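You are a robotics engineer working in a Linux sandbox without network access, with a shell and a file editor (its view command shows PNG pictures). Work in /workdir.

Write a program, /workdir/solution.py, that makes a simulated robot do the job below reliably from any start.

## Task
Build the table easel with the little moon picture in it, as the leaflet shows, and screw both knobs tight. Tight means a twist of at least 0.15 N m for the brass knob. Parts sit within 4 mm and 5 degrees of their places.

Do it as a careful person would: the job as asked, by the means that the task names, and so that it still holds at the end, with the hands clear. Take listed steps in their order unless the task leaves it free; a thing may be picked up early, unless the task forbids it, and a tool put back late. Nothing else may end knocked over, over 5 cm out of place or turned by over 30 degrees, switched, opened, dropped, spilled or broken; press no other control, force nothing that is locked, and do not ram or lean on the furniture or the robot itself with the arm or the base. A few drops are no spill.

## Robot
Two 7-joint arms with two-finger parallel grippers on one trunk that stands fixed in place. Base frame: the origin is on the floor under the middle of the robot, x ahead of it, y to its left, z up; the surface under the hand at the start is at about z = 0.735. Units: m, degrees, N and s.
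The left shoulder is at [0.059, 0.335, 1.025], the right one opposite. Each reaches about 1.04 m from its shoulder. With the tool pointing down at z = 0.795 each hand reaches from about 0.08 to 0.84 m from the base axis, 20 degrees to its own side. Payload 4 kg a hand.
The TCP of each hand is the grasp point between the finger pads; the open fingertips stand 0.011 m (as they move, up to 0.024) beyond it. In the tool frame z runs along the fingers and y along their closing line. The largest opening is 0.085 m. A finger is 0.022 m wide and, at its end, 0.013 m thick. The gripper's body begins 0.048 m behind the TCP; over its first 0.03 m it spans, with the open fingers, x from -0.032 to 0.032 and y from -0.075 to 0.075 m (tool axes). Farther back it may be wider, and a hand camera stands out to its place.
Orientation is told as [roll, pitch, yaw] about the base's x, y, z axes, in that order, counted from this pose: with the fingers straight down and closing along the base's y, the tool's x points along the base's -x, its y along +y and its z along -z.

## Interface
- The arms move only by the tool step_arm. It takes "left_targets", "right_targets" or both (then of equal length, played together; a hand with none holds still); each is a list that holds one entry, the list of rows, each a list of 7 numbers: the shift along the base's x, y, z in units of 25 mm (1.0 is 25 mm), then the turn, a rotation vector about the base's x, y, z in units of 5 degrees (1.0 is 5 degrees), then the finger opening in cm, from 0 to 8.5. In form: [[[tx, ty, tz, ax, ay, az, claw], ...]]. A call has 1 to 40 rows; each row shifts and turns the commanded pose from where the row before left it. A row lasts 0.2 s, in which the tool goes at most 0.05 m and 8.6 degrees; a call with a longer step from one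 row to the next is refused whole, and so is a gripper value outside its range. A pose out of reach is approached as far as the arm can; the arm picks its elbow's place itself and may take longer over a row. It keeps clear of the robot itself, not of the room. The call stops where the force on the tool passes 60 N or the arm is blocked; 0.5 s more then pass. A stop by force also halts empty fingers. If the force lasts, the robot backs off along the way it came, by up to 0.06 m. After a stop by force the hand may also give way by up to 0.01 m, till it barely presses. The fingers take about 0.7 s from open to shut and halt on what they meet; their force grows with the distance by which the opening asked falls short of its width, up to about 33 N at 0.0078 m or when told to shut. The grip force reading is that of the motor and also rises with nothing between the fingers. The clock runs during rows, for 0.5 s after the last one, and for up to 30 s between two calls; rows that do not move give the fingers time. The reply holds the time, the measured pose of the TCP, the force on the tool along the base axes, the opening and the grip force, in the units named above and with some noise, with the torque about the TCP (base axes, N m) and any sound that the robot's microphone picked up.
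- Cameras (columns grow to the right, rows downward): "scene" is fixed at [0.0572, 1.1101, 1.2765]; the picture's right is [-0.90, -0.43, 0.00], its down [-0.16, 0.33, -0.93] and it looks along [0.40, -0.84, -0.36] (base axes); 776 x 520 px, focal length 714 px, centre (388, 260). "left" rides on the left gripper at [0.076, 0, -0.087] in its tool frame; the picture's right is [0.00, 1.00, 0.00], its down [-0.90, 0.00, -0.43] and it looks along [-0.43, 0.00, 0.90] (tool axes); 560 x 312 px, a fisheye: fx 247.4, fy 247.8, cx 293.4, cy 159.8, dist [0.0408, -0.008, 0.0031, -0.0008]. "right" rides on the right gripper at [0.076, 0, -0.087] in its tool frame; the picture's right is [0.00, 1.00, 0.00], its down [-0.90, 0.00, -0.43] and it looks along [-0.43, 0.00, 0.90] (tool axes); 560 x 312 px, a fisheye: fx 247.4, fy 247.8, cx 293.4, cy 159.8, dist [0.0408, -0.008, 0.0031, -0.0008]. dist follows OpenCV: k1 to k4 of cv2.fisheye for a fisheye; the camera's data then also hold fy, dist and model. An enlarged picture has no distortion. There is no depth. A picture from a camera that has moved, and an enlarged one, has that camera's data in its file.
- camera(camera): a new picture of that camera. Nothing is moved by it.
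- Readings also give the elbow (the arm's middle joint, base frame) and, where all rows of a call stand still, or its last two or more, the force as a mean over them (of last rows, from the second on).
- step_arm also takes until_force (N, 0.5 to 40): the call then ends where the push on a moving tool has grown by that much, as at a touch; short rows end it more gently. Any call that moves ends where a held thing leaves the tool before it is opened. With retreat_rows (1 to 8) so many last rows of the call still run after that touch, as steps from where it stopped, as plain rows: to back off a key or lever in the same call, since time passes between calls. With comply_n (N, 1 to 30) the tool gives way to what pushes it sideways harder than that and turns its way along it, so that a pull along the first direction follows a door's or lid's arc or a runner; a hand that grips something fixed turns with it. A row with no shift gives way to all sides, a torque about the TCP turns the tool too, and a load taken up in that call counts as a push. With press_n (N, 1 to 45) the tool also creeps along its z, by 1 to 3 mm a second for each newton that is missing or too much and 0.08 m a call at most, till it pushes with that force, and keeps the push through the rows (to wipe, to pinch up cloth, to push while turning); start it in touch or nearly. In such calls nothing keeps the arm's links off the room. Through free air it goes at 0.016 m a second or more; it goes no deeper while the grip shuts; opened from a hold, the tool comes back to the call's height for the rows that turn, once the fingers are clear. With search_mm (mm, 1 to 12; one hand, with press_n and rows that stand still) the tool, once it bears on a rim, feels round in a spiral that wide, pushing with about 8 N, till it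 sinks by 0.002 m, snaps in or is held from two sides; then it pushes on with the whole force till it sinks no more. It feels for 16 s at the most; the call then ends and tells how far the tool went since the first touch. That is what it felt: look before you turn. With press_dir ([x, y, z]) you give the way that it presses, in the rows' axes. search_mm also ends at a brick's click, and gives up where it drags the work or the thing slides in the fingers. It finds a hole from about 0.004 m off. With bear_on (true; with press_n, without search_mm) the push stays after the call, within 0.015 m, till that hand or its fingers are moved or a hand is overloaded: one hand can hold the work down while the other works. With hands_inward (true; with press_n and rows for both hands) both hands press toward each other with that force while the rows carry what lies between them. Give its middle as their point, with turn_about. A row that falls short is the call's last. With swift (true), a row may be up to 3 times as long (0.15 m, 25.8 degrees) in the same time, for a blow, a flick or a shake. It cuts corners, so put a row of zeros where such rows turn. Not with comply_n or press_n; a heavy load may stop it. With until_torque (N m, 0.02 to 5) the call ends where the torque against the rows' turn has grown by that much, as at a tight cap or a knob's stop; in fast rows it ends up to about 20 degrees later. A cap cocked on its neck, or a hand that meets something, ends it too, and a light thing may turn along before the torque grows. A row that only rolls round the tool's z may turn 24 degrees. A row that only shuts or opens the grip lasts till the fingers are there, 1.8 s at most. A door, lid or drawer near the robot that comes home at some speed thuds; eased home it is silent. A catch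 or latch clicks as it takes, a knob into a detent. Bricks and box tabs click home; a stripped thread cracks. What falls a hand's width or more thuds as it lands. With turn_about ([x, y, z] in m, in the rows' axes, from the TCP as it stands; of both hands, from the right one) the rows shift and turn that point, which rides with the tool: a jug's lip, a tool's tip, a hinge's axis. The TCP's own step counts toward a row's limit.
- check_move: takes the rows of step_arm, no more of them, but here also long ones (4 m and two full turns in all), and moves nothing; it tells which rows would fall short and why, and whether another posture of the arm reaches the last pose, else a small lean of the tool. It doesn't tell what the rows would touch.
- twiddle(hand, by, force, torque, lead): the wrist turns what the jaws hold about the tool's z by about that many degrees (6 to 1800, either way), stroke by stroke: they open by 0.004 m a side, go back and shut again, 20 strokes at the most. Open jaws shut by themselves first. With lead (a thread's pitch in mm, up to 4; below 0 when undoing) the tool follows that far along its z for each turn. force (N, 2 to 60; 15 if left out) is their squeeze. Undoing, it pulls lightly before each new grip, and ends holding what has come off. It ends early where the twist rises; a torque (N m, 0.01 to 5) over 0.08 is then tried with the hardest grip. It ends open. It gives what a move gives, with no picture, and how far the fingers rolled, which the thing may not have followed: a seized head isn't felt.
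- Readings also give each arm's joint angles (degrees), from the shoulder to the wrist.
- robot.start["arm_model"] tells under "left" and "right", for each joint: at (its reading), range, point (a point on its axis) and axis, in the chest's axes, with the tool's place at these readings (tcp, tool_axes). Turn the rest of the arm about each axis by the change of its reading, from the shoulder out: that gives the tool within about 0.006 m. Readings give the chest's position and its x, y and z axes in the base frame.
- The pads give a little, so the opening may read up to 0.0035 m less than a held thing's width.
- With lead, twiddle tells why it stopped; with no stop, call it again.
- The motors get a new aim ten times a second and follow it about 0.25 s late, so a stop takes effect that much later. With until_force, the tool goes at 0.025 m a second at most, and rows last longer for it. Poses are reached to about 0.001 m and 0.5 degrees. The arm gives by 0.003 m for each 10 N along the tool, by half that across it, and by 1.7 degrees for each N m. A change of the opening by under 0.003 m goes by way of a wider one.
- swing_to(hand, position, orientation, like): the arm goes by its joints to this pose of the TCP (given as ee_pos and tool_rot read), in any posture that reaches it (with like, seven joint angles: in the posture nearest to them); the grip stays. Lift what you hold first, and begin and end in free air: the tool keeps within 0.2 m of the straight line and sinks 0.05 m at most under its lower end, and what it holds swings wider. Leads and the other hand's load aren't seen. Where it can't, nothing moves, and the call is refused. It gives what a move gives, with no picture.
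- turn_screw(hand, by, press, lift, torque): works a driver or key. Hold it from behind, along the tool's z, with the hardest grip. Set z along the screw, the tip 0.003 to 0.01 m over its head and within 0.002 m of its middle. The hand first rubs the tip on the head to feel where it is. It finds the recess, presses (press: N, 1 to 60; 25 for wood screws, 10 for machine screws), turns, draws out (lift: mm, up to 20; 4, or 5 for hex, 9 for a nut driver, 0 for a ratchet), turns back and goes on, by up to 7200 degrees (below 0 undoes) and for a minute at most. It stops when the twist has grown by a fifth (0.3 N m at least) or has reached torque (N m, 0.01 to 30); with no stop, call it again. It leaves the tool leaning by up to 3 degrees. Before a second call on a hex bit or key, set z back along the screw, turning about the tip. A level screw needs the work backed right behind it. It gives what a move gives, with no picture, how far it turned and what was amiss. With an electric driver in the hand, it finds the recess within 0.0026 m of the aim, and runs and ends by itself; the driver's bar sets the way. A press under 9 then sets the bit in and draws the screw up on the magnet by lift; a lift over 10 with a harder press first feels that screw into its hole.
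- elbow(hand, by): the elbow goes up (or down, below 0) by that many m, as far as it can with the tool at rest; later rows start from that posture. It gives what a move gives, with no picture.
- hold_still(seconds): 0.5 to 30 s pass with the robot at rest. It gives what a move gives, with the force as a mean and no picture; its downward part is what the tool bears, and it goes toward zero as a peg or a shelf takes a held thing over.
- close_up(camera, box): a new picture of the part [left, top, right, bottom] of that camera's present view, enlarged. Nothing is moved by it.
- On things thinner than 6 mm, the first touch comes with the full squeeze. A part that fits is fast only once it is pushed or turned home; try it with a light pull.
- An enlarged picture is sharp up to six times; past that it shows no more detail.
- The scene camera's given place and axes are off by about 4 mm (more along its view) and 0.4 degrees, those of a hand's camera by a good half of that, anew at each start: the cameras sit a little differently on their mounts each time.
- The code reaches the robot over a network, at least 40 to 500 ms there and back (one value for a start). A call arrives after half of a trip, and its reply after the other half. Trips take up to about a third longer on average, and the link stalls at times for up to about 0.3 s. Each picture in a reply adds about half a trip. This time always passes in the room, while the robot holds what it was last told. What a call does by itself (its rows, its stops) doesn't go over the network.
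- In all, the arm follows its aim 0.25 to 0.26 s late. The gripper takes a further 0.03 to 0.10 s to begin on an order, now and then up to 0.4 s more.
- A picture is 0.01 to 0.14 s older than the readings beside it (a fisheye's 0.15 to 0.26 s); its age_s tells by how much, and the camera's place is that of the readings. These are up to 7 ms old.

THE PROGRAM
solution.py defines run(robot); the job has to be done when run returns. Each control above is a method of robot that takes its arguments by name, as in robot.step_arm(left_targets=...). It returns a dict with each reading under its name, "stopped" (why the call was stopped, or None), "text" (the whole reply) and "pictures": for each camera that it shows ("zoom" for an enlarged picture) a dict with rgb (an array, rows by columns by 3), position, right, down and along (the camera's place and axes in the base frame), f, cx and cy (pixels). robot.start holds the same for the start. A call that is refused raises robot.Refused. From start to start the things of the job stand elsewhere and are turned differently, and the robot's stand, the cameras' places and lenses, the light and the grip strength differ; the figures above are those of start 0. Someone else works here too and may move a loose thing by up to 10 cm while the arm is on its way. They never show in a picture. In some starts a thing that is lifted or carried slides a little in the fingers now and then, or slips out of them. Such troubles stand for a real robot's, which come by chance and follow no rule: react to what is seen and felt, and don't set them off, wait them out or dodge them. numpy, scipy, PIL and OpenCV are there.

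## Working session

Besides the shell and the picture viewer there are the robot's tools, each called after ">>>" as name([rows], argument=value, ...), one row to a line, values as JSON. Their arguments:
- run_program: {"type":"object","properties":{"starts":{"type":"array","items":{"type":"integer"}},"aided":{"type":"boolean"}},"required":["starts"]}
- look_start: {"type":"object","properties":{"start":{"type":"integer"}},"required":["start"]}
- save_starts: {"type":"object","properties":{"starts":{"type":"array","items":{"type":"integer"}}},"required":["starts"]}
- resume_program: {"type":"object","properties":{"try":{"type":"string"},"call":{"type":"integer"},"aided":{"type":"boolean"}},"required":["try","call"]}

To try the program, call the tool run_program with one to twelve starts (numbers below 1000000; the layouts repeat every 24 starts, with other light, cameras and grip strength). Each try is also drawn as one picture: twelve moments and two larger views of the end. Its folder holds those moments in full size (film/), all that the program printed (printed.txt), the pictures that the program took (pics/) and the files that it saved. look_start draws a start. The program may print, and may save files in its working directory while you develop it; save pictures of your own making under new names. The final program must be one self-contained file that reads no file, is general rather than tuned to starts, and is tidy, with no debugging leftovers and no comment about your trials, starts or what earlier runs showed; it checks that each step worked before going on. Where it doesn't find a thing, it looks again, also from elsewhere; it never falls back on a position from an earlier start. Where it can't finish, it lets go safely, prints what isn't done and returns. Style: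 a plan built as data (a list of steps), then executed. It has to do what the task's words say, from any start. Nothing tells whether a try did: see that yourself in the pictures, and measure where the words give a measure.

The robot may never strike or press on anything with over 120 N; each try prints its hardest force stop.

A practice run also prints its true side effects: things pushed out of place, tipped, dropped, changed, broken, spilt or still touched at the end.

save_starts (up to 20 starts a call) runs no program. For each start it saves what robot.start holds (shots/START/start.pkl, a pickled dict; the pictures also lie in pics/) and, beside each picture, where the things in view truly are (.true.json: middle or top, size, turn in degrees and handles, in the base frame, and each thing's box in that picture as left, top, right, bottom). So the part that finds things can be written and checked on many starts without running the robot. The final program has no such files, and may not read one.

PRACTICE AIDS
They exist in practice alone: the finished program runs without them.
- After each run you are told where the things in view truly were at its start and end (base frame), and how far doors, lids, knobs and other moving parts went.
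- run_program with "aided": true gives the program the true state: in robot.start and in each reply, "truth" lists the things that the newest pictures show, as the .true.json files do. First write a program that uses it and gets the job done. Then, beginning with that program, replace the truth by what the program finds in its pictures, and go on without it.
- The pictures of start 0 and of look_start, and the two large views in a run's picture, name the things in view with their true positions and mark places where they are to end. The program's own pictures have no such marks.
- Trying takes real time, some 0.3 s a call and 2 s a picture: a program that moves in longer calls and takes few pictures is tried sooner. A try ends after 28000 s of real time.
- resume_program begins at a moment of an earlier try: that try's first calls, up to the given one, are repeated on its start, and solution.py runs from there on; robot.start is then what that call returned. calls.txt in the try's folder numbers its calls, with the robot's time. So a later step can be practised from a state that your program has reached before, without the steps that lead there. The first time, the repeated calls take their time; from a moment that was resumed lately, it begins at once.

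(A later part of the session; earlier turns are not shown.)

```bash
cd /workdir; cat src/50_handling.py
```

```text
# ---------------------------------------------------------------- grips and carrying

Grip = namedtuple('Grip', 'pose width cost')
Hold = namedtuple('Hold', 'cost arm grip rise')
Move = namedtuple('Move', 'arm part grip rise target way place')
STAND_OFF = shift(z=-0.06)
LIFT = 0.012
GENTLE = 0.007
IN_HAND = (2, 0.8, 2, 0.5, 2, 0.5)
SQUARE_IN_HAND = (2, 0.4, 0.5, 0.02, 0.02, 0.02)
SMALL_SLIPS = [shift(x * MM, 0, z * MM) @ spin(Y, turn) for x, z, turn in (
    (0, 0, 0), (8, 0, 0), (-8, 0, 0), (0, 7, 0), (0, 0, 8), (0, 0, -8))]
WIDE_SLIPS = [shift(x * MM, 0, z * MM) @ about(0.015 * Z, spin(Y, turn))
              for turn in (0, 9, -9, 18, -18, 27, -27, 36, -36) for x in (0, 8, -8, 16, -16) for z in (0, 7, 14)]


def pinches(floor, width, spots, turns, leans, low=0.002, beyond=0.007):
    """Grips in a part's frame. The fingertips end `low` over a floor frame, around a spot (x, y, cost) of it.

    At turn 0 they close along the floor's y, with the camera toward -x; a lean above 0 raises the camera.
    Leaning fingers reach up to `beyond` past the spot.
    """
    grips = []
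    for (x, y, cost), turn, (rank, lean) in itertools.product(spots, turns, enumerate(leans)):
        tip = shift(-np.clip(lean * 0.0003, -beyond, beyond), 0, low + 0.011 * abs(np.sin(np.radians(lean))))
        pose = floor @ shift(x, y) @ spin(Z, turn) @ tip @ spin(Y, lean) @ DOWN @ shift(z=-fingertip(width))
        grips.append(Grip(pose, width, cost + 0.1 * rank))
    return grips


def slat_grips(*sections):
    """Grips across a slat, whichever way up it lies; a section is (roll, middle, floor, width), in mm."""
    return [grip for roll, y, z, width in sections
            for grip in pinches(spin(X, roll) @ shift(0, y * MM, z * MM), width * MM, MIDDLE, BOTH_WAYS,
                                (0, 15, -15, 30, -30, 45, 58))]


def knob_grips():
    """Grips for a knob that stands or lies, and slanting ones that turn it from the one way to the other."""
    on_side, on_dome = (inverse(rest) for _, rest in KNOB.rests[1:])
    grips = pinches(np.eye(4), KNOB_WIDTH, CENTRE, ALL_ROUND, (0, 20, -20, 35, -35, 50))
    grips += pinches(on_dome, KNOB_WIDTH, CENTRE, ALL_ROUND, (0,))
    for turn in ALL_ROUND:
        grips += pinches(spin(Z, turn) @ on_side, KNOB_WIDTH, [(0.006, 0, 0)], BOTH_WAYS, (0,))
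    for floor, (leans, beyond) in itertools.product((shift(z=-KNOB_DROP), on_dome),
                                                    (((55, 62), 0.005), ((-35, -28), 0.002))):
        grips += pinches(floor, KNOB_WIDTH, [(0, 0, 0.3)], ALL_ROUND, leans, beyond=beyond)
    return grips


BOTH_WAYS = (0, 180)
KNOB_WIDTH, KNOB_DROP = 0.0255, 0.004
CENTRE = [(0, 0, 0)]
MIDDLE = [(0, 0, 0), (0.02, 0, 0.2), (-0.02, 0, 0.2)]
ALONG_MAST = [(0.1, 0, 0), (0.085, 0, 0.15), (0.12, 0, 0.15), (0.14, 0, 0.4), (0.07, 0, 0.5)]
MOUNTING_GRIPS = {
    MAST: pinches(inverse(MAST.rest), 0.014, ALONG_MAST, [180], (-25, -12, 0, 10))
    + pinches(inverse(MAST.rest), 0.014, ALONG_MAST, [0], (25, 12, 0, 40, -10)),
    LEDGE: pinches(shift(0, -0.0265, PLATE), 0.005, CENTRE, BOTH_WAYS, (0,), low=0.0006),
    PICTURE: pinches(shift(z=0.086), 0.015, MIDDLE, BOTH_WAYS, (0, 15, -15)),
    BAR: pinches(shift(y=-0.0075), 0.043, MIDDLE, BOTH_WAYS, (0, 15, -15, 30, -30)),
    KNOB: pinches(np.eye(4), KNOB_WIDTH, CENTRE, ALL_ROUND, (0,)),
}
SHIFTING_GRIPS = {
    BASE: pinches(SEAT @ shift(z=-0.027), 0.034, CENTRE, BOTH_WAYS, (0, 20, -20)),
    MAST: pinches(inverse(MAST.rest), 0.014, [(0.085, 0, 0), (0.05, 0, 0.3), (0.12, 0, 0.3), (0.02, 0, 0.6)],
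                  BOTH_WAYS, (0, 25, -25)),
    LEDGE: slat_grips((0, -7.5, 0, 43), (180, 7.5, -9, 43), (-90, -6, -8, 12), (90, 9, 7, 18)),
    PICTURE: MOUNTING_GRIPS[PICTURE],
    HOLDER: (pinches(np.eye(4), 0.08, [(0, -0.029, 0)], [-90], (50, 60))
             + pinches(np.eye(4), 0.08, [(0, -0.029, 0.1)], [90], (-30, -22, -38))),
    BAR: slat_grips((0, -7.5, 0, 43), (180, 7.5, -18, 43), (-90, -9, -8, 18), (90, 9, 7, 18)),
    KNOB: knob_grips(),
}


def picking(part_pose, grip, rise):
    pick = part_pose @ grip.pose
    return [pick @ STAND_OFF, pick, *(change @ pick for change in rise)]


def placing(target, grip, way):
    put = target @ grip.pose
    return [target @ shift(*offset) @ grip.pose for offset in way] + [put, put @ STAND_OFF]


def room_to_open(arm, grip, poses, obstacles):
    """How wide the fingers have room to open at all of these poses; 0 if there is no room or no reach."""
    if all(arm.strain(pose) < np.inf for pose in poses):
        for opening in (min(OPEN, grip.width + 0.018), min(OPEN, grip.width + 0.008)):
            hand = hand_boxes(opening) + finger_boxes(grip.width)
            if all(hand.at(pose).gap(obstacles, 0.01) > 0.4 * MM for pose in poses):
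                return opening
    return 0


def lifting(work, part, height):
    """The changes of pose by which a part is taken up; one that has caught on the easel is levelled and drawn off."""
    if caught_at(work, part.shape, part.pose) is None:
        return [shift(z=height if part.carrier or part.shape.lies_flat(part.pose) else 0.04)]
    seat, axis = work.one(BASE).pose @ SEAT, part.pose[:3, 2]
    up = seat[:3, 2]
    level = shift(*up * MAST_X[1] * np.linalg.norm(cross(axis, up))) @ about(part.middle, tipping(axis, up))
    fitting = FITTINGS[part.shape]
    rest = fitting.places[0][2, 3] + fitting.way[0][2] - (inverse(seat) @ level @ part.pose)[2, 3]
    return [level, shift(*up * max(rest, LIFT)) @ level]


def holds(work, part, grips, height=LIFT):
    """The ways to take hold of a part and lift it, the best first; none if something lies on it."""
    load, rise, found = work.load(part), lifting(work, part, height), []
    if part.carrier is None and len(rise) == 1 and load.at(shift(z=0.008) @ part.pose).gap(work.solids(part)) < -2 * MM:
        return found
    for arm in work.arms:
        obstacles = work.obstacles(arm, part)
        for grip in grips:
            picks = picking(part.pose, grip, rise)
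            opening = room_to_open(arm, grip, picks, obstacles)
            if opening and hand_boxes(opening).at(grip.pose).gap(load) > 0:
                cost = (grip.cost + 0.3 * (opening < min(OPEN, grip.width + 0.01)) + max(map(arm.strain, picks))
                        + distance(arm.pose, picks[1]) + angle_between(arm.pose, picks[1]) / 900)
                found.append(Hold(cost, arm, grip, rise))
    return sorted(found, key=lambda hold: hold.cost)


def choose_move(work, part, ways_to_hold, targets, way, place=None, suits=lambda target: True):
    """The easiest way to carry a part to one of the targets, rehearsed from end to end, or None."""
    obstacles, options = {arm: work.obstacles(arm, part) for arm in work.arms}, []
    for (cost, arm, grip, rise), target in itertools.product(ways_to_hold, targets):
        cost += max(map(arm.strain, placing(target, grip, way))) + angle_between(part.pose, target) / 400
        if cost < np.inf:
            options.append((cost, Move(arm, part, grip, rise, target, way, place)))
    roomy = (move for _, move in sorted(options, key=lambda option: option[0])
             if room_to_open(move.arm, move.grip, placing(move.target, move.grip, way), obstacles[move.arm]))
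    return first(move for move in itertools.islice(roomy, 16)
                 if suits(move.target) and rehearse_move(move, work.load(part), obstacles[move.arm]))


def rehearse_move(move, load, obstacles):
    arm, hand = move.arm, hand_boxes(move.grip.width)
    picks, puts = picking(move.part.pose, move.grip, move.rise), placing(move.target, move.grip, move.way)

    def straight(joints, poses):
        path = [pose for a, b in zip(poses, poses[1:]) for pose in glide(a, b)]
        return rehearse(arm, joints, path, hand, obstacles, 0)

    found = route(arm, arm.pose, arm.joints, picks[0], hand_boxes(OPEN), obstacles + load.at(move.part.pose))
    joints = found and straight(found[1], picks)
    laden = hand + load.at(inverse(move.grip.pose))
    found = joints is not None and route(arm, picks[-1], joints, puts[0], laden, obstacles)
    return bool(found) and straight(found[1], puts) is not None


def free_sites(work, part, stance, turns):
    """Poses on the table where a part would rest clear of everything; near, roomy ones in easy reach first."""
    load, others = work.load(part), work.solids(part) + work.room.at(shift(z=-0.02))
    if work.holder_home is not None and part.shape is not HOLDER:
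        others += HOLDER.boxes.at(work.holder_home)
    here, options, taken = apply(stance, part.shape.middle) * (1, 1, 0) + TABLE_Z * Z, [], []
    spots = table_grid(((work.edge + 0.03, work.edge + 0.32), (-0.4, 0.45)), 0.02, 0).reshape(-1, 3)
    for spot, (rank, turn) in itertools.product(spots, enumerate(turns)):
        pose = frame(spot) @ spin(Z, turn) @ frame(-here) @ stance
        gap = load.at(pose).gap(others, 0.06)
        if gap > 0.007 and load.at(pose).corners()[..., 0].min() > work.edge + 0.012:
            slack = work.arm_at(spot[1]).slack(frame(spot + 0.12 * Z) @ DOWN)
            cost = np.linalg.norm(spot - here) + 0.1 * rank / len(turns) - 1.5 * gap + 4 * max(0.0, 0.03 - slack)
            options.append((cost, pose))
    for _, pose in sorted(options, key=lambda option: option[0]):
        if all(distance(pose, other) > 0.025 or angle_between(pose, other) > 10 for other in (part.pose, *taken)):
            taken.append(pose)
            yield pose


def choose_carry(work, part, site, ways_to_hold=None):
    """A move that stands a loose part at a site on the table, or None."""
    ways_to_hold = ways_to_hold or holds(work, part, SHIFTING_GRIPS[part.shape])
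    return choose_move(work, part, ways_to_hold, [site], [LIFT * site[2, :3]])


def choose_shift(work, part, suits, turns=None):
    """A move that stands a loose part at some free site where `suits()` holds, or None."""
    def suitable(site):
        with part.supposed_at(site):
            return suits()

    turns = turns or ([0, 15, -15] if part.shape is HOLDER else [0, 45, -45, 90, -90, 180])
    ways_to_hold = holds(work, part, SHIFTING_GRIPS[part.shape])
    sites = free_sites(work, part, part.shape.laid(part.pose)[1], turns) if ways_to_hold else ()
    sites = filter(suitable, itertools.islice(sites, 100))
    return first(choose_carry(work, part, site, ways_to_hold) for site in itertools.islice(sites, 12))


def tumbles(work, part):
    """The ways to hold a part and turn it a quarter nearer to its usual rest, each with the pose that it then has."""
    turns = part.shape.laid(part.pose)[0]
    for hold, quarter in itertools.product(holds(work, part, SHIFTING_GRIPS[part.shape]), (90, -90)):
        fewer, stance = part.shape.laid(part.pose @ hold.grip.pose @ spin(Y, quarter) @ inverse(hold.grip.pose))
        if fewer < turns and (stance @ hold.grip.pose)[2, 2] < -0.4:
            yield hold, shift(z=KNOB_DROP * (part.shape is KNOB and not fewer)) @ stance


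def choose_righting(work, part):
    """A move that brings a part which has fallen over nearer to its usual rest, or None."""
    def leads_on(site):
        with part.supposed_at(site):
            return part.shape.laid(site)[0] == 0 or first(tumbles(work, part))

    def tumble(hold, stance):
        sites = list(itertools.islice(free_sites(work, part, stance, ALL_ROUND), 240))
        return choose_move(work, part, [hold], sites, [LIFT * stance[2, :3]], suits=leads_on)

    return (first(itertools.starmap(tumble, itertools.islice(tumbles(work, part), 8)))
            or choose_shift(work, part, lambda: first(tumbles(work, part))))


def make_room(work, wanted, bystanders):
    """A move that takes one of these parts out of the way of a wanted move; that move itself if none is in its way."""
    arm, load = wanted.arm, work.load(wanted.part)
    poses = picking(wanted.part.pose, wanted.grip, wanted.rise) + placing(wanted.target, wanted.grip, wanted.way)
    needed = Boxes.join(hand_boxes(OPEN).at(pose) for pose in poses) + load.at(wanted.target)

    def spares(part):
        with work.without([other for other in bystanders if other is not part]):
            obstacles = work.obstacles(arm, wanted.part)
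        return (work.load(part).at(part.pose).gap(load.at(wanted.target)) > 0.007
                and room_to_open(arm, wanted.grip, poses, obstacles) and rehearse_move(wanted, load, obstacles))

    in_the_way = [part for part in bystanders if not spares(part)]
    return first(choose_shift(work, part, lambda: part.boxes().gap(needed) > 0.025 and spares(part))
                 for part in in_the_way) if in_the_way else wanted


def choose_clearing(work, subject, choose):
    """A move that sets aside a part which keeps `choose` from finding a move for the subject, or None."""
    bystanders = sorted((part for part in work.loose() if not subject.rides(part)),
                        key=lambda part: part.boxes().gap(subject.boxes(), 0.3) + 0.2 * (part.shape is HOLDER))
    for count in range(1, len(bystanders) + 1):
        with work.without(bystanders[:count]):
            wanted = choose()
        if wanted:
            return make_room(work, wanted, bystanders[:count])
    return None


def check_loose(work, part, views, spread):
    """Fit a part that is about to be gripped; it counts as lost if it is not about where it was."""
    picture = work.one(PICTURE)
    if part is picture:
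        seen = work.refit(part, views, (6, 6, 0.3, 3, 0.1, 4), part.pose, windows=COARSE[1:])
    else:
        seen = work.refit(part, views, spread, windows=MEDIUM)
    if not seen and picture.carrier is part and work.refit(picture, views, spread, windows=MEDIUM):
        find_holder(work, views)
    elif not seen:
        part.lost = True
        raise Trouble(f'the {part.shape.name} is no longer where it was')


def find_in_hand(work, arm, views):
    """Measure how the held part sits in the fingers, also if it has slid far; 0 if that is not plain to see."""
    part = work.held(arm)
    if part.shape is KNOB:
        views = views[:1]
        share = work.refit(part, views, SQUARE_IN_HAND, arm.pose, windows=FINE)
        if share > 0.82:
            return share
    share = work.refit(part, views, IN_HAND, arm.pose, SMALL_SLIPS, MEDIUM)
    return share if share > 0.7 else work.refit(part, views, IN_HAND, arm.pose, WIDE_SLIPS, MEDIUM) or share


def gripped_elsewhere(work, arm):
    """Whether a picture shows plainly that the fingers have closed on another stretch of a long part than was meant."""
    def evidence(slide):
        pose = fit(shape, part.pose @ frame(slide * shape.lengthwise), views, screens, IN_HAND, arm.pose, MEDIUM)
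        return support(shape, pose, views, screens, 0.8)[0]

    part = work.held(arm)
    if part.shape not in (MAST, LEDGE, PICTURE, BAR):
        return False
    shape, views, screens = work.whole(part), [work.picture(arm, [part])], work.screens(part)
    return max(evidence(side * step / 100) for side in (-1, 1) for step in range(2, 10)) > 2 * max(evidence(0), 4) + 3


def pick_up(work, move):
    """Look at the part from near by, grip it and lift it."""
    arm, part, grip = move.arm, move.part, move.grip
    riders = [other for other in work.parts if other.rides(part)]
    work.aim(arm, riders, 0.26, (10, 25, 40), like=part.pose @ grip.pose)
    check_loose(work, part, [work.picture(arm, riders)], (6, 6, 0.05, 0.02, 0.02, 4))
    work.go(arm, part.pose @ grip.pose @ STAND_OFF)
    check_loose(work, part, [work.picture(arm, riders)], (1.5, 1.5, 0.05, 0.02, 0.02, 0.7))
    if part.shape is HOLDER and work.holder_home is None:
        work.holder_home = part.pose
    pick = part.pose @ grip.pose
    opening = room_to_open(arm, grip, [pick], work.obstacles(arm, part))
    if not opening:
        raise Trouble(f'there is no room to grip the {part.shape.name}')
    work.set_claw(arm, opening)
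    work.settle(arm, pick @ shift(z=-0.035))
    blocked = work.feel(arm, pick, 6) > 3 * MM
    if not blocked:
        work.set_claw(arm, GENTLE if part.shape is PICTURE else 0.0)
    miss = (inverse(arm.pose) @ pick)[:3, 3] * (1, 0, 1)
    part.origin = part.pose, part.carrier, grip
    part.put(arm.pose @ frame(miss) @ inverse(grip.pose), arm)
    if blocked or not 0.6 * grip.width < arm.width < grip.width + 2 * MM or gripped_elsewhere(work, arm):
        part.put(*part.origin[:2])
        part.lost = True
        open_and_leave(work, arm, opening)
        raise Trouble(f'the fingers did not close on the {part.shape.name} as they should')
    work.gripped[arm] = arm.width
    stops = [arm.aim, *(change @ arm.aim for change in move.rise)]
    work.drive(arm, [pose for a, b in zip(stops, stops[1:]) for pose in glide(a, b, step=0.012, angle=1.5)], rest=0)


def open_and_leave(work, arm, opening):
    """Ease off, open the fingers and draw the hand back."""
    work.drive(arm, [arm.pose], rest=0)
    work.set_claw(arm, opening)
    work.drive(arm, glide(arm.aim, arm.aim @ STAND_OFF, step=0.015))


def release(work, arm, grip, carrier=None):
    opening = room_to_open(arm, grip, [arm.pose], work.obstacles(arm)) or min(OPEN, grip.width + 0.008)
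    work.let_go(arm, carrier)
    open_and_leave(work, arm, opening)


def set_down(work, arm, grip, site, height=LIFT, carrier=None):
    """Stand the held part at a site, coming from so high above it and allowing for how it sits in the fingers."""
    part = work.held(arm)
    held_as, hover = part.local, shift(z=height) @ site
    work.go(arm, hover @ inverse(held_as))
    find_in_hand(work, arm, [work.picture(arm, [part])])
    if part.shape.near(part.local, held_as, 3 * MM, 2.5):
        part.local = held_as
    elif found := work.way(arm, hover @ inverse(part.local)):
        work.travel(arm, found[0])
    put = shift(z=-height) @ arm.aim
    if not work.feel(arm, shift(z=0.005) @ put, 3):
        work.feel(arm, shift(z=-0.003) @ put, 2, pace=0.001)
    release(work, arm, grip, carrier)
    part.pose = site if carrier else part.shape.laid(site)[1]


def put_back(work, arm):
    """Return the held part to where it was taken from; if that is no free place on the table, to one that is."""
    part = work.held(arm)
    origin, carrier, grip = part.origin
    if part.shape is PICTURE:
        return set_down(work, arm, grip, origin, 0.04, carrier)
    stance, obstacles = part.shape.laid(origin)[1], work.obstacles(arm)
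    free = part.shape.lies_flat(origin) and work.load(part).at(origin).gap(work.solids(part)) > -MM
    for site in itertools.chain([stance] if free else [], itertools.islice(free_sites(work, part, stance, ALL_ROUND), 240)):
        hover = shift(z=LIFT) @ site @ inverse(part.local)
        if room_to_open(arm, grip, [hover, hover @ STAND_OFF], obstacles) and work.way(arm, hover):
            return set_down(work, arm, grip, site)
    raise Trouble(f'there is no place to put the {part.shape.name} down')


def carry(work, move):
    pick_up(work, move)
    set_down(work, move.arm, move.grip, move.target)
```

```bash
cd /workdir; cat src/60_finding.py src/80_plan.py
```

```text
# ---------------------------------------------------------------- finding the parts

KIT = (BASE, PICTURE, LEDGE, BAR, MAST, MAST, KNOB, KNOB)
MORE_SPOTS = ((0.25, 0.1), (0.25, 0.35), (0.05, 0.15), (0.1, -0.15), (0.1, -0.42), (0.3, 0.22), (0.12, 0.5))


def look_down(work, x, y, lean=0):
    """A wide picture of the table around a point, which is given from the table's front edge."""
    arm = work.arm_at(y)
    work.go(arm, arm.within_reach(viewpoint(np.array([work.edge + x, y, TABLE_Z]), 0.43, 0, lean, 180)))
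    return work.picture(arm)


def find_table(work):
    """Find the table's front edge and the leaflet that stands on it."""
    views = []
    for x, y, yaw in ((0.55, 0.22, 90), (0.5, 0.25, 180)):
        for arm in work.arms:
            work.go(arm, viewpoint(np.array([x, y * arm.side, TABLE_Z]), 0.45, 0, 0, yaw * arm.side))
        views += [work.picture(arm) for arm in work.arms]
    table = best_fit(TABLE, [on_table(x, 0, 0) for x in np.arange(0.2, 0.7, 0.015)], views, Boxes(), 3.5,
                     spread=(20, 0.01, 0.01, 0.01, 0.01, 0.3))
    if table is None:
        raise Trouble('the edge of the table is not in sight')
    work.edge = table[0, 3]
    for arm in work.arms:
        arm.park = viewpoint(np.array([work.edge + 0.15, 0.28 * arm.side, TABLE_Z]), 0.45, -45 * arm.side, 12, 180)
        work.park(arm)
    work.views = views + [work.picture(arm) for arm in work.arms]
    guesses = [on_table(work.edge + x, y, -90) for x in (0.21, 0.235) for y in np.arange(-0.45, 0.15, 0.02)]
    leaflet = best_fit(LEAFLET, guesses, work.views, Boxes(), 3.5, spread=(20, 20, 0.05, 0.02, 0.02, 3))
    if leaflet is None:
        raise Trouble('the leaflet is not in sight')
    work.leaflet = LEAFLET.boxes.at(leaflet)
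    work.room = TABLE.boxes.at(on_table(work.edge, 0, 0)) + work.leaflet.grown(0.004)


def more_and_more(work, views):
    """The views as they are, and then again and again with one more, from another place."""
    yield views
    for spot in MORE_SPOTS:
        views.append(look_down(work, *spot, lean=10))
        yield views


def search_table(work, shape, views, part=None, tolerance=0.6):
    """Find a thing that rests on the table in its usual way."""
    for views in more_and_more(work, views):
        pose = search(shape, views, work.screens(part), work.area, tolerance)
        if pose is not None:
            return pose
    raise Trouble(f'the {shape.name} is not in sight')


def calibrate(work, base, views):
    """Find how each camera sits on its hand, from near views of the base."""
    for arm in work.arms:
        for yaw, lean, azimuth in ((180, 15, 0), (90, 25, -90), (250, 10, -45)):
            work.go(arm, arm.within_reach(viewpoint(base.middle, 0.24, azimuth * arm.side, lean, yaw * arm.side)))
            views = views + [work.picture(arm, [base])]
        work.park(arm)
    base.pose = fit(BASE, base.pose, views, work.leaflet, windows=(8, 6, 4, 3, 2, 1, 1), calibrate=True)
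    if min(support(BASE, base.pose, [view], work.leaflet)[1] for view in views[-6:]) < ENOUGH_EDGES:
        raise Trouble('the base did not stay in its place')


def find_holder(work, views):
    """Fit the holder that the picture stands in; where it does not show well, it is taken to be right under it."""
    picture = work.one(PICTURE)
    standing = picture.pose
    if not work.all(HOLDER):
        work.parts.append(Part(HOLDER, standing))
    holder = work.one(HOLDER)
    holder.pose, holder.lost = HOLDER.laid(standing)[1], False
    picture.put(standing, None)
    work.refit(holder, views, (3, 3, 0.05, 0.02, 0.02, 1), holder.pose,
               [shift(x * MM) for x in (0, 6, -6, 12, -12, 18, -18)], FINE)
    picture.put(standing, holder)


def find_parts(work):
    """Find every part of the kit, and note where other things stand."""
    views, work.views, work.parts = work.views, [], []
    for x, ys in ((0.16, (0.62, 0.42, 0.08)), (0.12, (-0.08, -0.42))):
        views += [look_down(work, x, y) for y in ys]
        work.park(work.arm_at(ys[0]))
    for shape in KIT:
        work.parts.append(Part(shape, search_table(work, shape, views, tolerance=3.5 if shape is BASE else 0.6)))
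        if shape is BASE:
            calibrate(work, work.one(BASE), views)
        if shape is PICTURE:
            find_holder(work, views)
    work.room += clutter(views, work.solids() + work.leaflet, ((work.edge + 0.005, work.edge + 0.435), (-0.8, 0.9)))


# ---------------------------------------------------------------- finding a part again

def free_places(work, shape):
    taken = [part.place for part in work.all(shape)]
    return [place for place in FITTINGS[shape].places if not any(place is other for other in taken)]


def caught_at(work, shape, pose):
    """The free place on the easel that a thing at this pose is part of the way into, or None."""
    for place in free_places(work, shape) if shape in FITTINGS else ():
        local = inverse(work.one(BASE).pose @ SEAT @ place) @ pose
        x, y, height = apply(local, shape.middle) - shape.middle
        if np.hypot(x, y) < 0.015 and -0.005 < height < FITTINGS[shape].entry + 0.03 and local[2, 2] > 0.9:
            return place
    return None


def search_anyhow(work, part, views, area, ruled_out, roughly):
    """The pose of a part that may lie any way up, on other things or on its way into the easel; or None."""
    shape, screens, seat = part.shape, work.screens(part), work.one(BASE).pose @ SEAT
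    taken = work.room.at(shift(z=-0.005)) + ruled_out
    enough, lowest = (0.4, TABLE_Z - 0.012) if roughly else (0.6, TABLE_Z - 0.003)

    def allowed(pose):
        gap = shape.boxes.at(pose).gap(screens)
        rests = gap > -6 * MM and (gap < 8 * MM or shape.near(pose, shape.laid(pose)[1], 8 * MM, 12))
        return (apply(pose, shape.edges[:, 0])[:, 2].min() > lowest and has_room(shape, pose, taken)
                and (rests or caught_at(work, shape, pose) is not None))

    ways = ((0, 0), (0, 0.012), (0, 0.03), (0, 0.055)) if shape is KNOB else ((0, 0), (0, 0.014), (6, 0), (13, 0), (22, 0))
    stances = [(rest, slope, height) for _, rest in shape.rests for slope, height in ways
               if shape.boxes.at(rest).corners()[..., 2].max() < 0.05 or not (slope or height)]
    guesses = list(itertools.islice(filter(allowed, guess(shape, stances, views, screens, area)), 100))
    guesses += [seat @ place @ shift(z=height) @ about(shape.middle, tilt) for place in free_places(work, shape)
                for height in np.arange(0, FITTINGS[shape].entry + 0.012, 0.011)
                for tilt in (np.eye(4), spin(Y, 6), spin(Y, -6), spin(X, 12))]
    return best_fit(shape, guesses, views, screens, 0.8, allowed, enough, spread=ANYHOW,
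                    windows=MEDIUM if shape is KNOB else COARSE)


def look_around(work, part):
    """Near pictures of a part, from three sides."""
    idle = [arm for arm in work.arms if not work.held(arm)]
    arm, views = max(idle, key=lambda arm: arm.slack(frame(part.middle) @ DOWN)), []
    for leans in ((10, 25), (35, 50), (35, 50)):
        work.aim(arm, [part], 0.27, leans, lambda sight: -sum(sight @ view.pose[:3, 2] for view in views))
        views.append(work.picture(arm, [part]))
    return views


def note_how_it_lies(work, part, views):
    """A part that was found may lie flat on the table, stand in its holder, or have dropped into its place."""
    flat, place = part.shape.laid(part.pose)[1], caught_at(work, part.shape, part.pose)
    if place is not None:
        in_base = SEAT @ FITTINGS[part.shape].settling @ place
        if sits(work, part, in_base, views):
            part.carrier, part.local, part.place = work.one(BASE), in_base, place
    elif part.shape.near(part.pose, flat, 2.5 * MM, 10):
        part.pose = flat
        work.refit(part, views, NUDGED, windows=FINE)
        if part.shape is PICTURE and abs(flat[2, 3] - TABLE_Z - PICTURE.rest[2, 3]) < 0.1 * MM:
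            find_holder(work, views)


def find_fallen(work, part, views):
    """Find a part however it lies: roughly from above, and then from near by."""
    ruled_out = Boxes()
    for views in more_and_more(work, views):
        pose = search_anyhow(work, part, views, work.area, ruled_out, roughly=True)
        if pose is not None:
            part.put(pose, None)
            near, area = look_around(work, part), [(at - 0.13, at + 0.13) for at in part.middle[:2]]
            pose = search_anyhow(work, part, near, area, Boxes(), roughly=False)
            if pose is not None:
                part.pose = pose
                return note_how_it_lies(work, part, near)
            ruled_out += part.boxes()
    raise Trouble(f'the {part.shape.name} is not in sight')


def has_moved(work, part, views):
    """Whether the views show the place of a loose part, but not the part."""
    screens, core = work.screens(part), apply(part.pose, part.shape.core)
    in_sight = max(view.shows(core, screens).mean() for view in views) > 0.7
    return in_sight and support(work.whole(part), part.pose, views, screens, 2.0)[1] < 0.4


def review(work):
    """Get ready for a move: find the parts that are not where they were, and park the hands, empty."""
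    idle = [arm for arm in work.arms if not work.held(arm)]
    for arm in idle:
        work.park(arm)
    views = [work.picture(arm) for arm in idle]
    for part in work.parts:
        if part.place is None and part.shape is not HOLDER and not any(map(part.rides, work.arms)):
            part.lost = part.lost or has_moved(work, part, views)
    picture, holder = work.one(PICTURE), work.one(HOLDER)
    if picture.carrier is holder:
        picture.lost = holder.lost = picture.lost or holder.lost
    for part in work.parts:
        if part.lost and part.shape in FITTINGS:
            find_fallen(work, part, views)
        elif part.lost:
            part.pose = search_table(work, work.whole(part), views, part, 1.5)
        part.lost = False
    for arm in work.arms:
        if work.held(arm):
            put_back(work, arm)
        work.park(arm)


# ---------------------------------------------------------------- the steps

def attempt(action, *arguments):
    try:
        action(*arguments)
    except Exception as trouble:
        print(f'  {trouble}')


def next_move(work, subject, choose):
    """The move that `choose` finds; if there is none, one that clears the way for it."""
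    move = choose() or choose_clearing(work, subject, choose)
    if not move:
        for arm in work.arms:
            work.lower_elbow(arm)
        move = choose() or choose_clearing(work, subject, choose)
    if not move:
        raise Trouble(f'there is no way to move the {subject.shape.name}')
    return move


def place_base(work):
    """Turn and shift the base to where the arms can build on it."""
    review(work)
    base = work.one(BASE)
    yaw = heading(base.pose[:3, 0])
    turns = [wrap(90 - yaw), 0, wrap(-90 - yaw)]
    carry(work, next_move(work, base, lambda: choose_shift(work, base, lambda: workable(work, 0.015), turns)))


def mount(work, shape):
    """Put one loose part of a kind in its place, or make a move that prepares for it."""
    def loose():
        return sorted((part for part in work.all(shape) if part.place is None), key=lambda part: part.middle[0])

    def choose():
        return first(way(work, part) for way in (choose_mounting, choose_staging) for part in loose())

    count = len(loose())
    review(work)
    if len(loose()) < count:
        return
    move = next_move(work, loose()[0], choose)
    if move.place is None:
        carry(work, move)
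    else:
        pick_up(work, move)
        Insertion(work, move).carry_out()


def screw_tight(work):
    """Take hold of a knob that sits loosely on its stud, and screw it tight."""
    review(work)
    base, knob = work.one(BASE), next(part for part in work.all(KNOB) if part.place is not None and not part.tight)
    ways_to_hold = holds(work, knob, MOUNTING_GRIPS[KNOB], 0.0)
    if not ways_to_hold:
        raise Trouble('the knob is out of reach')
    arm, grip = ways_to_hold[0].arm, ways_to_hold[0].grip
    work.aim(arm, [knob, base], 0.3, (30, 45), like=knob.pose @ grip.pose)
    if not see_easel(work, [work.picture(arm, [base])], ON_TABLE):
        base.lost = True
        raise Trouble('the easel is no longer where it was')
    work.go(arm, knob.pose @ grip.pose @ STAND_OFF)
    see_easel(work, [work.picture(arm, [base])], NUDGED)
    work.set_claw(arm, 0.045)
    in_base = SEAT @ knob.place
    try:
        work.settle(arm, knob.pose @ grip.pose @ shift(z=-0.03))
        if work.feel(arm, knob.pose @ grip.pose, 6) > 3 * MM:
            raise Trouble('the fingers do not get round the knob')
        run_down(work, arm, base.pose @ in_base @ grip.pose)
    finally:
        open_and_leave(work, arm, 0.045)
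    work.refit(base, [work.picture(arm, [base])], pivot=frame(knob.middle), nudges=TURNED_ALONG, windows=MEDIUM)
    if not confirm(work, arm, knob, in_base, []):
        raise Trouble('the knob does not sit down on the bar')
    knob.tight = True


def return_holder(work):
    review(work)
    holder = work.one(HOLDER)
    sites = [shift(-nearer) @ work.holder_home for nearer in (0, 0.012, 0.024)]
    carry(work, next_move(work, holder, lambda: first(choose_carry(work, holder, site) for site in sites)))


def lower_and_let_go(work, arm):
    """Lower the held part till it rests on something, and open the fingers."""
    work.feel(arm, shift(z=TABLE_Z - arm.pose[2, 3]) @ arm.pose, 3)
    release(work, arm, work.held(arm).origin[2])


def clear_hands(work):
    """Put down whatever is held and park both hands."""
    for arm in work.arms:
        for way_down in (put_back, lower_and_let_go):
            if work.held(arm):
                attempt(way_down, work, arm)
        if arm.park is not None:
            attempt(work.park, arm)


# ---------------------------------------------------------------- the plan

def in_place(shape, count):
    return lambda work: sum(part.place is not None for part in work.all(shape)) >= count


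def knobs_tight(count):
    return lambda work: sum(part.tight for part in work.parts) >= count


def parts_are_found(work):
    return len(work.parts) > len(KIT)


def base_is_set(work):
    return parts_are_found(work) and (work.mounted(work.one(BASE)) or workable(work, 0.008))


def holder_is_home(work):
    home = work.holder_home
    return home is None or all(holder.carrier is None and distance(holder.pose, home) < 0.035
                               and angle_between(holder.pose, home) < 18 for holder in work.all(HOLDER))


Step = namedtuple('Step', 'words action arguments done')
MOST_TRIES = 12
PLAN = [
    Step('find the table', find_table, (), lambda work: len(work.leaflet.poses) > 0),
    Step('find the parts', find_parts, (), parts_are_found),
    Step('set the base within reach', place_base, (), base_is_set),
    Step('put in the first mast', mount, (MAST,), in_place(MAST, 1)),
    Step('put in the second mast', mount, (MAST,), in_place(MAST, 2)),
    Step('slide the ledge down the masts', mount, (LEDGE,), in_place(LEDGE, 1)),
    Step('stand the picture on the ledge', mount, (PICTURE,), in_place(PICTURE, 1)),
    Step('put the top bar on the studs', mount, (BAR,), in_place(BAR, 1)),
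    Step('put the first knob on its stud', mount, (KNOB,), in_place(KNOB, 1)),
    Step('screw the first knob tight', screw_tight, (), knobs_tight(1)),
    Step('put the second knob on its stud', mount, (KNOB,), in_place(KNOB, 2)),
    Step('screw the second knob tight', screw_tight, (), knobs_tight(2)),
    Step('put the picture holder back', return_holder, (), holder_is_home),
]


def run(robot):
    """Work at the first step of the plan that is not done, till all are or one has been tried too often."""
    work, tries = Workplace(robot), Counter()
    while (step := first(step for step in PLAN if not step.done(work))) and tries[step.words] < MOST_TRIES:
        print(step.words)
        tries[step.words] += 1
        attempt(step.action, work, *step.arguments)
    clear_hands(work)
    if step:
        print('not done:', '; '.join(later.words for later in PLAN[PLAN.index(step):]
                                     if later is step or not later.done(work)))
```

```bash
cd /workdir; cat src/70_mounting.py; cat dev/g1.py
```

```text
# ---------------------------------------------------------------- mounting

Fitting = namedtuple('Fitting', 'shape places settling turns way entry rise')
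SAG = shift(z=-SOCKET_DEPTH / 2) @ spin(X, -0.65) @ shift(z=SOCKET_DEPTH / 2)
SHOULDER = MAST_LENGTH - SOCKET_DEPTH
THREAD = 0.005
PROBES = ((0, 1.6), (0, -1.6), (1.6, 0.6), (-1.6, 0.6), (0, 3.2), (0, -3.2))
FITTINGS = {fitting.shape: fitting for fitting in (
    Fitting(MAST, [shift(x, 0, -SOCKET_DEPTH) for x in MAST_X], SAG, (0, 90, 180, 270),
            [(0, 0, 0.075), (0, 0, 0.048)], SOCKET_DEPTH, 0.04),
    Fitting(LEDGE, [shift(y=0.0008)], np.eye(4), [0], [(0, 0, 0.175), (0, 0, 0.157)], SHOULDER, 0.04),
    Fitting(PICTURE, [SAG @ shift(0, -0.015, PLATE)], shift(y=0.0005), [0],
            [(0, -0.03, 0.04), (0, -0.005, 0.02)], 0.006, 0.045),
    Fitting(BAR, [SAG @ shift(z=SHOULDER - 0.006)], shift(y=0.0008), [0],
            [(0, 0, 0.06), (0, 0, 0.038)], STUD_LENGTH, 0.04),
    Fitting(KNOB, [SAG @ shift(x, 0, SHOULDER + PLATE) for x in MAST_X], shift(z=THREAD), ALL_ROUND,
            [(0, 0, 0.045), (0, 0, 0.022)], STUD_LENGTH - PLATE, 0.04),
)}


def targets(fitting, base_pose, place):
    return [base_pose @ SEAT @ place @ spin(Z, turn) for turn in fitting.turns]


def workable(work, spare):
    """Whether, with the base where it is, each part can be brought to its place with so much reach to spare."""
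    base_pose = work.one(BASE).pose
    built = BASE.boxes.at(base_pose)

    def can_put(arm, fitting, place):
        standing = work.room + built + (work.one(PICTURE).boxes() if fitting.shape in (MAST, LEDGE) else Boxes())
        puts = ((grip, placing(target, grip, fitting.way)) for grip in MOUNTING_GRIPS[fitting.shape]
                for target in targets(fitting, base_pose, place))
        return any(min(map(arm.slack, poses)) > spare and room_to_open(arm, grip, poses, standing)
                   for grip, poses in puts)

    for fitting in FITTINGS.values():
        spots = [part.middle for part in work.all(fitting.shape)]
        arms = [arm for arm in work.arms if all(arm.slack(frame(spot) @ DOWN) > 0.02 for spot in spots)]
        arms = arms or [work.arm_at(np.mean(spots, axis=0)[1])]
        for place in far_first(fitting.places, base_pose, arms[0]):
            if not any(can_put(arm, fitting, place) for arm in arms):
                return False
            built += fitting.shape.boxes.at(base_pose @ SEAT @ place)
    return True


def far_first(places, base_pose, arm):
    return sorted(places, key=lambda place: -distance(base_pose @ place, frame(arm.shoulder)))


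def choose_mounting(work, part):
    """A move that takes a loose part to a free place on the easel, or None."""
    base, fitting = work.one(BASE), FITTINGS[part.shape]
    ways_to_hold = holds(work, part, MOUNTING_GRIPS[part.shape], fitting.rise)
    return first(choose_move(work, part, ways_to_hold, targets(fitting, base.pose, place), fitting.way, place)
                 for place in far_first(free_places(work, part.shape), base.pose, work.arm_at(part.middle[1])))


def choose_staging(work, part):
    """A move that rights a part, or sets it, or the holder with it, where it can be mounted from; or None."""
    def suits():
        handy = work.arm_at(part.middle[1]).slack(frame(part.middle + 0.08 * Z) @ DOWN) > 0.015
        return handy and choose_mounting(work, part)

    if part.shape.laid(part.pose)[0]:
        return choose_righting(work, part)
    return choose_shift(work, part.carrier or part, suits)


def see_easel(work, views, spread):
    return work.refit(work.one(BASE), views, spread, windows=COARSE if spread is ON_TABLE else MEDIUM)


def sits(work, part, in_base, views):
    """Whether the views show a part at this pose on the easel."""
    base = work.one(BASE)
    work.refit(base, views, (4, 4, 0.05, 0.02, 0.02, 3), windows=COARSE[1:])
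    target, tilt = base.pose @ in_base, 0.02 if part.shape is KNOB else 2
    play = 5 if part.shape is PICTURE else 0
    guesses = [target @ shift(x * MM) for x in sorted({0, play, -play}, key=abs)] + [part.pose]
    middle = target @ frame(part.shape.middle)
    pose = best_fit(part.shape, guesses, views, work.screens(part), 1.0, spread=(2 + play, 2, 3, tilt, tilt, tilt),
                    pivot=middle, windows=MEDIUM)
    return (pose is not None and part.shape.near(pose, target, 3.5 * MM, 4)
            and not (play and abs(apply(inverse(middle) @ pose, part.shape.middle)[0]) > 2.5 * MM))


class Insertion:
    """A held part on its way into its place, with the other hand's camera watching."""

    def __init__(self, work, move):
        self.work, self.fitting, self.move = work, FITTINGS[move.part.shape], move
        self.arm, self.part, self.watcher, self.base = move.arm, move.part, work.other(move.arm), work.one(BASE)
        self.in_base = inverse(self.base.pose) @ move.target
        self.settled = SEAT @ self.fitting.settling @ inverse(SEAT) @ self.in_base

    def tool_at(self, *offset):
        """The tool's pose that holds the part at an offset from its place."""
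        return self.base.pose @ self.in_base @ shift(*offset) @ inverse(self.part.local)

    @property
    def height(self):
        """How high the part is over its place."""
        return (inverse(self.base.pose @ self.in_base) @ self.part.pose)[2, 3]

    def tool_over(self, height):
        """The tool's pose after a straight move along the way in, till the part is so high over its place."""
        up = self.move.target[:3, 2]
        return shift(*up * (height - self.height + (self.arm.pose - self.arm.aim)[:3, 3] @ up)) @ self.arm.aim

    def watch(self, merit=None):
        """A picture of the part and the easel; with a merit, from a new place that is good by it."""
        subjects = [self.part, self.base]
        if merit:
            put = self.base.pose @ self.in_base @ self.move.grip.pose
            swept = Boxes.join(hand_boxes(OPEN).at(pose) for pose in (put, put @ STAND_OFF))
            self.work.aim(self.watcher, subjects, 0.33, (35, 50, 65), merit, keep_off=swept, aside=0.12)
        return self.work.picture(self.watcher, subjects)

    def watch_across(self, view):
        return self.watch(lambda sight: -1.5 * abs(sight @ view.pose[:3, 2]))

    def line_up(self):
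        """Bring the part just over its place, measuring the easel and how the part sits in the fingers."""
        work, arm, part = self.work, self.arm, self.part
        watched = self.watch(lambda sight: 0.5 * abs(sight @ arm.pose[:3, 1]))
        self.measure([work.picture(arm, [part]), watched], ON_TABLE)
        work.settle(arm, self.tool_at(*self.fitting.way[0]))
        work.settle(arm, self.tool_at(*self.fitting.way[1]))
        views = [work.picture(arm, [part]), self.watch()]
        self.measure(views + [self.watch_across(views[-1])], NUDGED)
        work.settle(arm, self.tool_at(0, 0, self.fitting.way[1][2]))

    def measure(self, views, spread):
        """Fit the easel and the held part; where one is not plain to see, look from elsewhere."""
        for again in (True, True, False):
            self.base.lost = not see_easel(self.work, views, spread)
            if not self.base.lost and self.measure_grip(views):
                return
            if again:
                views = [views[0], *views[2:], self.watch_across(views[-1])]
        raise Trouble(f'the {(self.base if self.base.lost else self.part).shape.name} is not plain to see')

    def measure_grip(self, views):
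        """Fit the held part; it is to be gripped anew if it has slid so far that it cannot go in like that."""
        work, arm, part, grip = self.work, self.arm, self.part, self.move.grip
        before, seen = part.local, find_in_hand(work, arm, views)
        if not part.shape.near(part.local, inverse(grip.pose), 3.5 * MM, 7):
            poses = placing(self.base.pose @ self.in_base, grip._replace(pose=inverse(part.local)), self.fitting.way)
            if part.shape is KNOB or not room_to_open(arm, grip, poses, work.obstacles(arm)):
                raise Trouble(f'the {part.shape.name} has slid in the fingers')
        if part.shape is PICTURE:
            part.local = part.local @ shift(overhang(part.pose, views[0]))
            seen = work.refit(part, views, IN_HAND, arm.pose, windows=FINE[1:])
        if part.shape is KNOB:
            part.local = before
            work.refit(part, views, SQUARE_IN_HAND, arm.pose, windows=FINE)
        return seen or part.shape is KNOB

    def press(self, path, force, **options):
        self.work.drive(self.arm, path, press_n=force, press_dir=(-self.move.target[:3, 2]).tolist(), **options)

    def rock(self, sunk):
        """Move the part round in small rings under a light push, for as long as that makes it sink."""
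        for radius in (1.2, 1.8, 1.2, 1.8):
            height, axes = self.height, frame(axes=self.move.target[:3, :3])
            ring = [apply(axes @ spin(Z, angle), radius * MM * X) for angle in range(0, 361, 45)]
            self.press([shift(*offset) @ self.arm.aim for offset in ring] + [self.arm.aim], 3)
            if not sunk < self.height < height - MM:
                break

    def ease_in(self):
        """Feel round for the way in where the part has caught on a rim; True if it then sank.

        Only a mast is held firmly enough for the robot's own search; the others are set down anew a little aside.
        """
        work, arm, caught, sunk = self.work, self.arm, self.arm.aim, max(self.height - 0.012, 0.003)
        if self.part.shape is MAST:
            self.press([arm.aim], 10, rest=2, search_mm=3)
            if self.height < sunk:
                work.drive(arm, glide(arm.aim, frame(arm.aim[:3, 3], caught[:3, :3]), angle=1.5))
            return self.height < sunk
        self.rock(sunk)
        for x, y in PROBES:
            if self.height > sunk:
                up, aside = (self.move.target[:3, :3] @ offset * MM for offset in ((0, 0, 2.5), (x, y, 2.5)))
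                work.drive(arm, glide(arm.aim, shift(*up) @ caught) + [shift(*aside) @ caught], rest=2)
                work.feel(arm, self.tool_over(max(self.height - 0.008, 0.002)), 2.5, 0.0006)
                self.rock(sunk)
        return self.height < sunk

    def push_home(self):
        """Slide the part down to its place; True once it is there."""
        entry = self.fitting.entry
        stages = (entry + 0.003, 4, 0.005), (max(entry - 0.006, 0.002), 2.5, 0.0006), (0.002, 6, 0.004), (0.002, 6, 0.004)
        for height, force, pace in stages:
            if self.height > height + 2 * MM and self.work.feel(self.arm, self.tool_over(height), force, pace) > MM:
                if not self.ease_in():
                    return False
        if self.height < 5 * MM:
            self.press([self.arm.aim], 10, rest=7)
        return abs(self.height) < 5 * MM

    def start_thread(self):
        """Set the knob on its stud and give it a first turn; True if it went on."""
        work, arm, entry = self.work, self.arm, self.fitting.entry
        work.park(self.watcher)
        roll(work, arm, -STROKE - arm.wrist, until_torque=0.3)
        above = apply(self.base.pose @ self.in_base, (entry + 0.003) * Z)
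        work.settle(arm, shift(*above - self.part.pose[:3, 3]) @ arm.pose)
        if work.feel(arm, self.tool_over(0), 3, pace=0.0007) > entry - 0.002:
            work.drive(arm, [arm.aim], rest=2, press_n=8, search_mm=3)
        if self.height > entry - MM:
            return False
        work.drive(arm, [arm.aim @ shift(z=0.8 * MM)])
        roll(work, arm, STROKE - arm.wrist, until_torque=0.1)
        return True

    def carry_out(self):
        work, arm, part = self.work, self.arm, self.part
        work.go(arm, self.tool_at(*self.fitting.way[0]))
        for _ in range(3):
            self.line_up()
            if self.start_thread() if part.shape is KNOB else self.push_home():
                break
            work.settle(arm, self.tool_over(self.fitting.way[1][2]))
            work.settle(arm, self.tool_at(*self.fitting.way[0]))
        else:
            raise Trouble(f'the {part.shape.name} does not go in')
        release(work, arm, self.move.grip, self.base)
        if not confirm(work, arm, part, self.settled, [self.watch()] if part.shape is not KNOB else []):
            part.put(part.pose, None)
            part.lost = True
            raise Trouble(f'the {part.shape.name} does not sit in its place')
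        part.place = self.move.place


def confirm(work, arm, part, in_base, views):
    """Whether a part that the hand has just let go of sits on the easel, seen from several places if need be."""
    base = work.one(BASE)
    for leans in (None, (45, 60), (25,)):
        if leans:
            work.aim(arm, [part, base], 0.3, leans, lambda sight: -abs(sight @ views[-1].pose[:3, 2]))
        views = views + [work.picture(arm, [part, base])]
        if sits(work, part, in_base, views):
            part.local = in_base
            return True
    return False


# ---------------------------------------------------------------- the knobs

STROKE = 145
STEADYING = 7
TIGHT, TIGHT_ENOUGH = 0.23, 0.185
TURNED_ALONG = [spin(Z, -angle) for angle in range(0, 48, 4)]


def roll(work, arm, angle, pace=10, **options):
    """Turn the hand about its own axis; returns why it was stopped, if it was."""
    angles = np.linspace(0, angle, 2 + int(abs(angle) / pace))[1:]
    return work.drive(arm, [arm.aim @ spin(Z, a) for a in angles], rest=0, **options)


def regrip(work, arm, seated, wrist):
    """Let go of the knob, turn the last joint back to an angle and grip again, well above the bar."""
    work.drive(arm, [arm.pose], rest=0)
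    work.set_claw(arm, 0.036)
    if arm.has_sunk(arm.joints):
        work.order(arm, 'elbow', arm.aim, hand=arm.name, by=0.4)
    work.settle(arm, arm.pose @ shift(z=(inverse(arm.pose) @ seated)[2, 3] - 0.004))
    if arm.wrist > wrist + 20:
        roll(work, arm, wrist - arm.wrist, until_torque=0.3)
    work.set_claw(arm, 0.0)
    if arm.width < 0.02:
        raise Trouble('the knob is not between the fingers')


def tighten(work, arm, seated):
    """Turn a knob on in small steps, reading the twist after each; True once it is tight.

    The hand presses on the knob meanwhile, so that the easel does not turn along.
    """
    for _ in range(4):
        regrip(work, arm, seated, 0)
        work.drive(arm, [arm.aim], rest=5, press_n=STEADYING)
        twists = [0.0] * 4
        while (inverse(arm.pose) @ seated)[2, 3] > 0 and arm.wrist < 120:
            roll(work, arm, 8 if np.mean(twists[-2:]) < 0.08 else 3, press_n=STEADYING)
            twists.append(-arm.torque @ arm.pose[:3, 2])
            if np.mean(twists[-3:]) > TIGHT or np.mean(twists[-4:]) > TIGHT_ENOUGH:
                return True
        if len(twists) > 10 and np.mean(twists[-4:]) < 0.07:
            break
    return False


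def run_down(work, arm, seated):
    """Turn a knob down its thread, more slowly toward its end, and then tight."""
    for stroke in range(1, 19):
        regrip(work, arm, seated, -STROKE)
        if roll(work, arm, STROKE - arm.wrist, 10 if stroke < 7 else 5, until_torque=0.08) or stroke % 9 == 0:
            if tighten(work, arm, seated):
                return
    raise Trouble('the knob does not come tight')


from u4 import *
NM={'mast':'easel mast','ledge':'easel ledge','top bar':'easel top bar','picture':'little moon picture'}
for r in sys.argv[1:]:
    D=views(r); P=poses(r); T=dict(records(r,'truth'))
    for n in sorted(D):
        if 'gripped_elsewhere' not in P[n][1]: continue
        w=state(r,n,D,P); arm=[a for a in w.arms if a.name==D[n]['arm']][0]
        part=min((p for p in w.parts if p.place is None and p.shape in (MAST,LEDGE,BAR,PICTURE)),key=lambda p:p.boxes().gap(finger_boxes(0).at(arm.pose),.3)); part.put(part.pose,arm)
        v=[mkview(D[n])]; shape=w.whole(part); scr=w.screens(part)
        def ev(s):
            p=fit(shape,part.pose@frame(s*shape.lengthwise),v,scr,IN_HAND,arm.pose,MEDIUM); return support(shape,p,v,scr,.8)
        E=[(ev(s/100),s) for s in range(-10,11) if abs(s)>1]; b=max(E); e0=ev(0)
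        core=apply(part.pose,shape.core); core=core[v[0].shows(core,scr)]
        col=np.mean(shape.colour(*v[0].tint(v[0].project(core)[None]))[0]) if shape.colour and len(core) else -1
        t=min((x for x in T[n] if x['name']==NM[part.shape.name]),key=lambda x:np.linalg.norm(x['centre']-part.middle),default=None)
        cs=part.shape.boxes.corners().reshape(-1,3); off=t and (apply(inverse(part.pose),np.array(t['centre']))-(cs.max(0)+cs.min(0))/2)@shape.lengthwise*1e3
        print(r[9:],n,part.shape.name[:4],'off%.0f'%(off or 0),'e0 %.0f %.2f'%e0,'best %.0f %.2f'%b[0],b[1],'col%.1f'%col,len(core))
```

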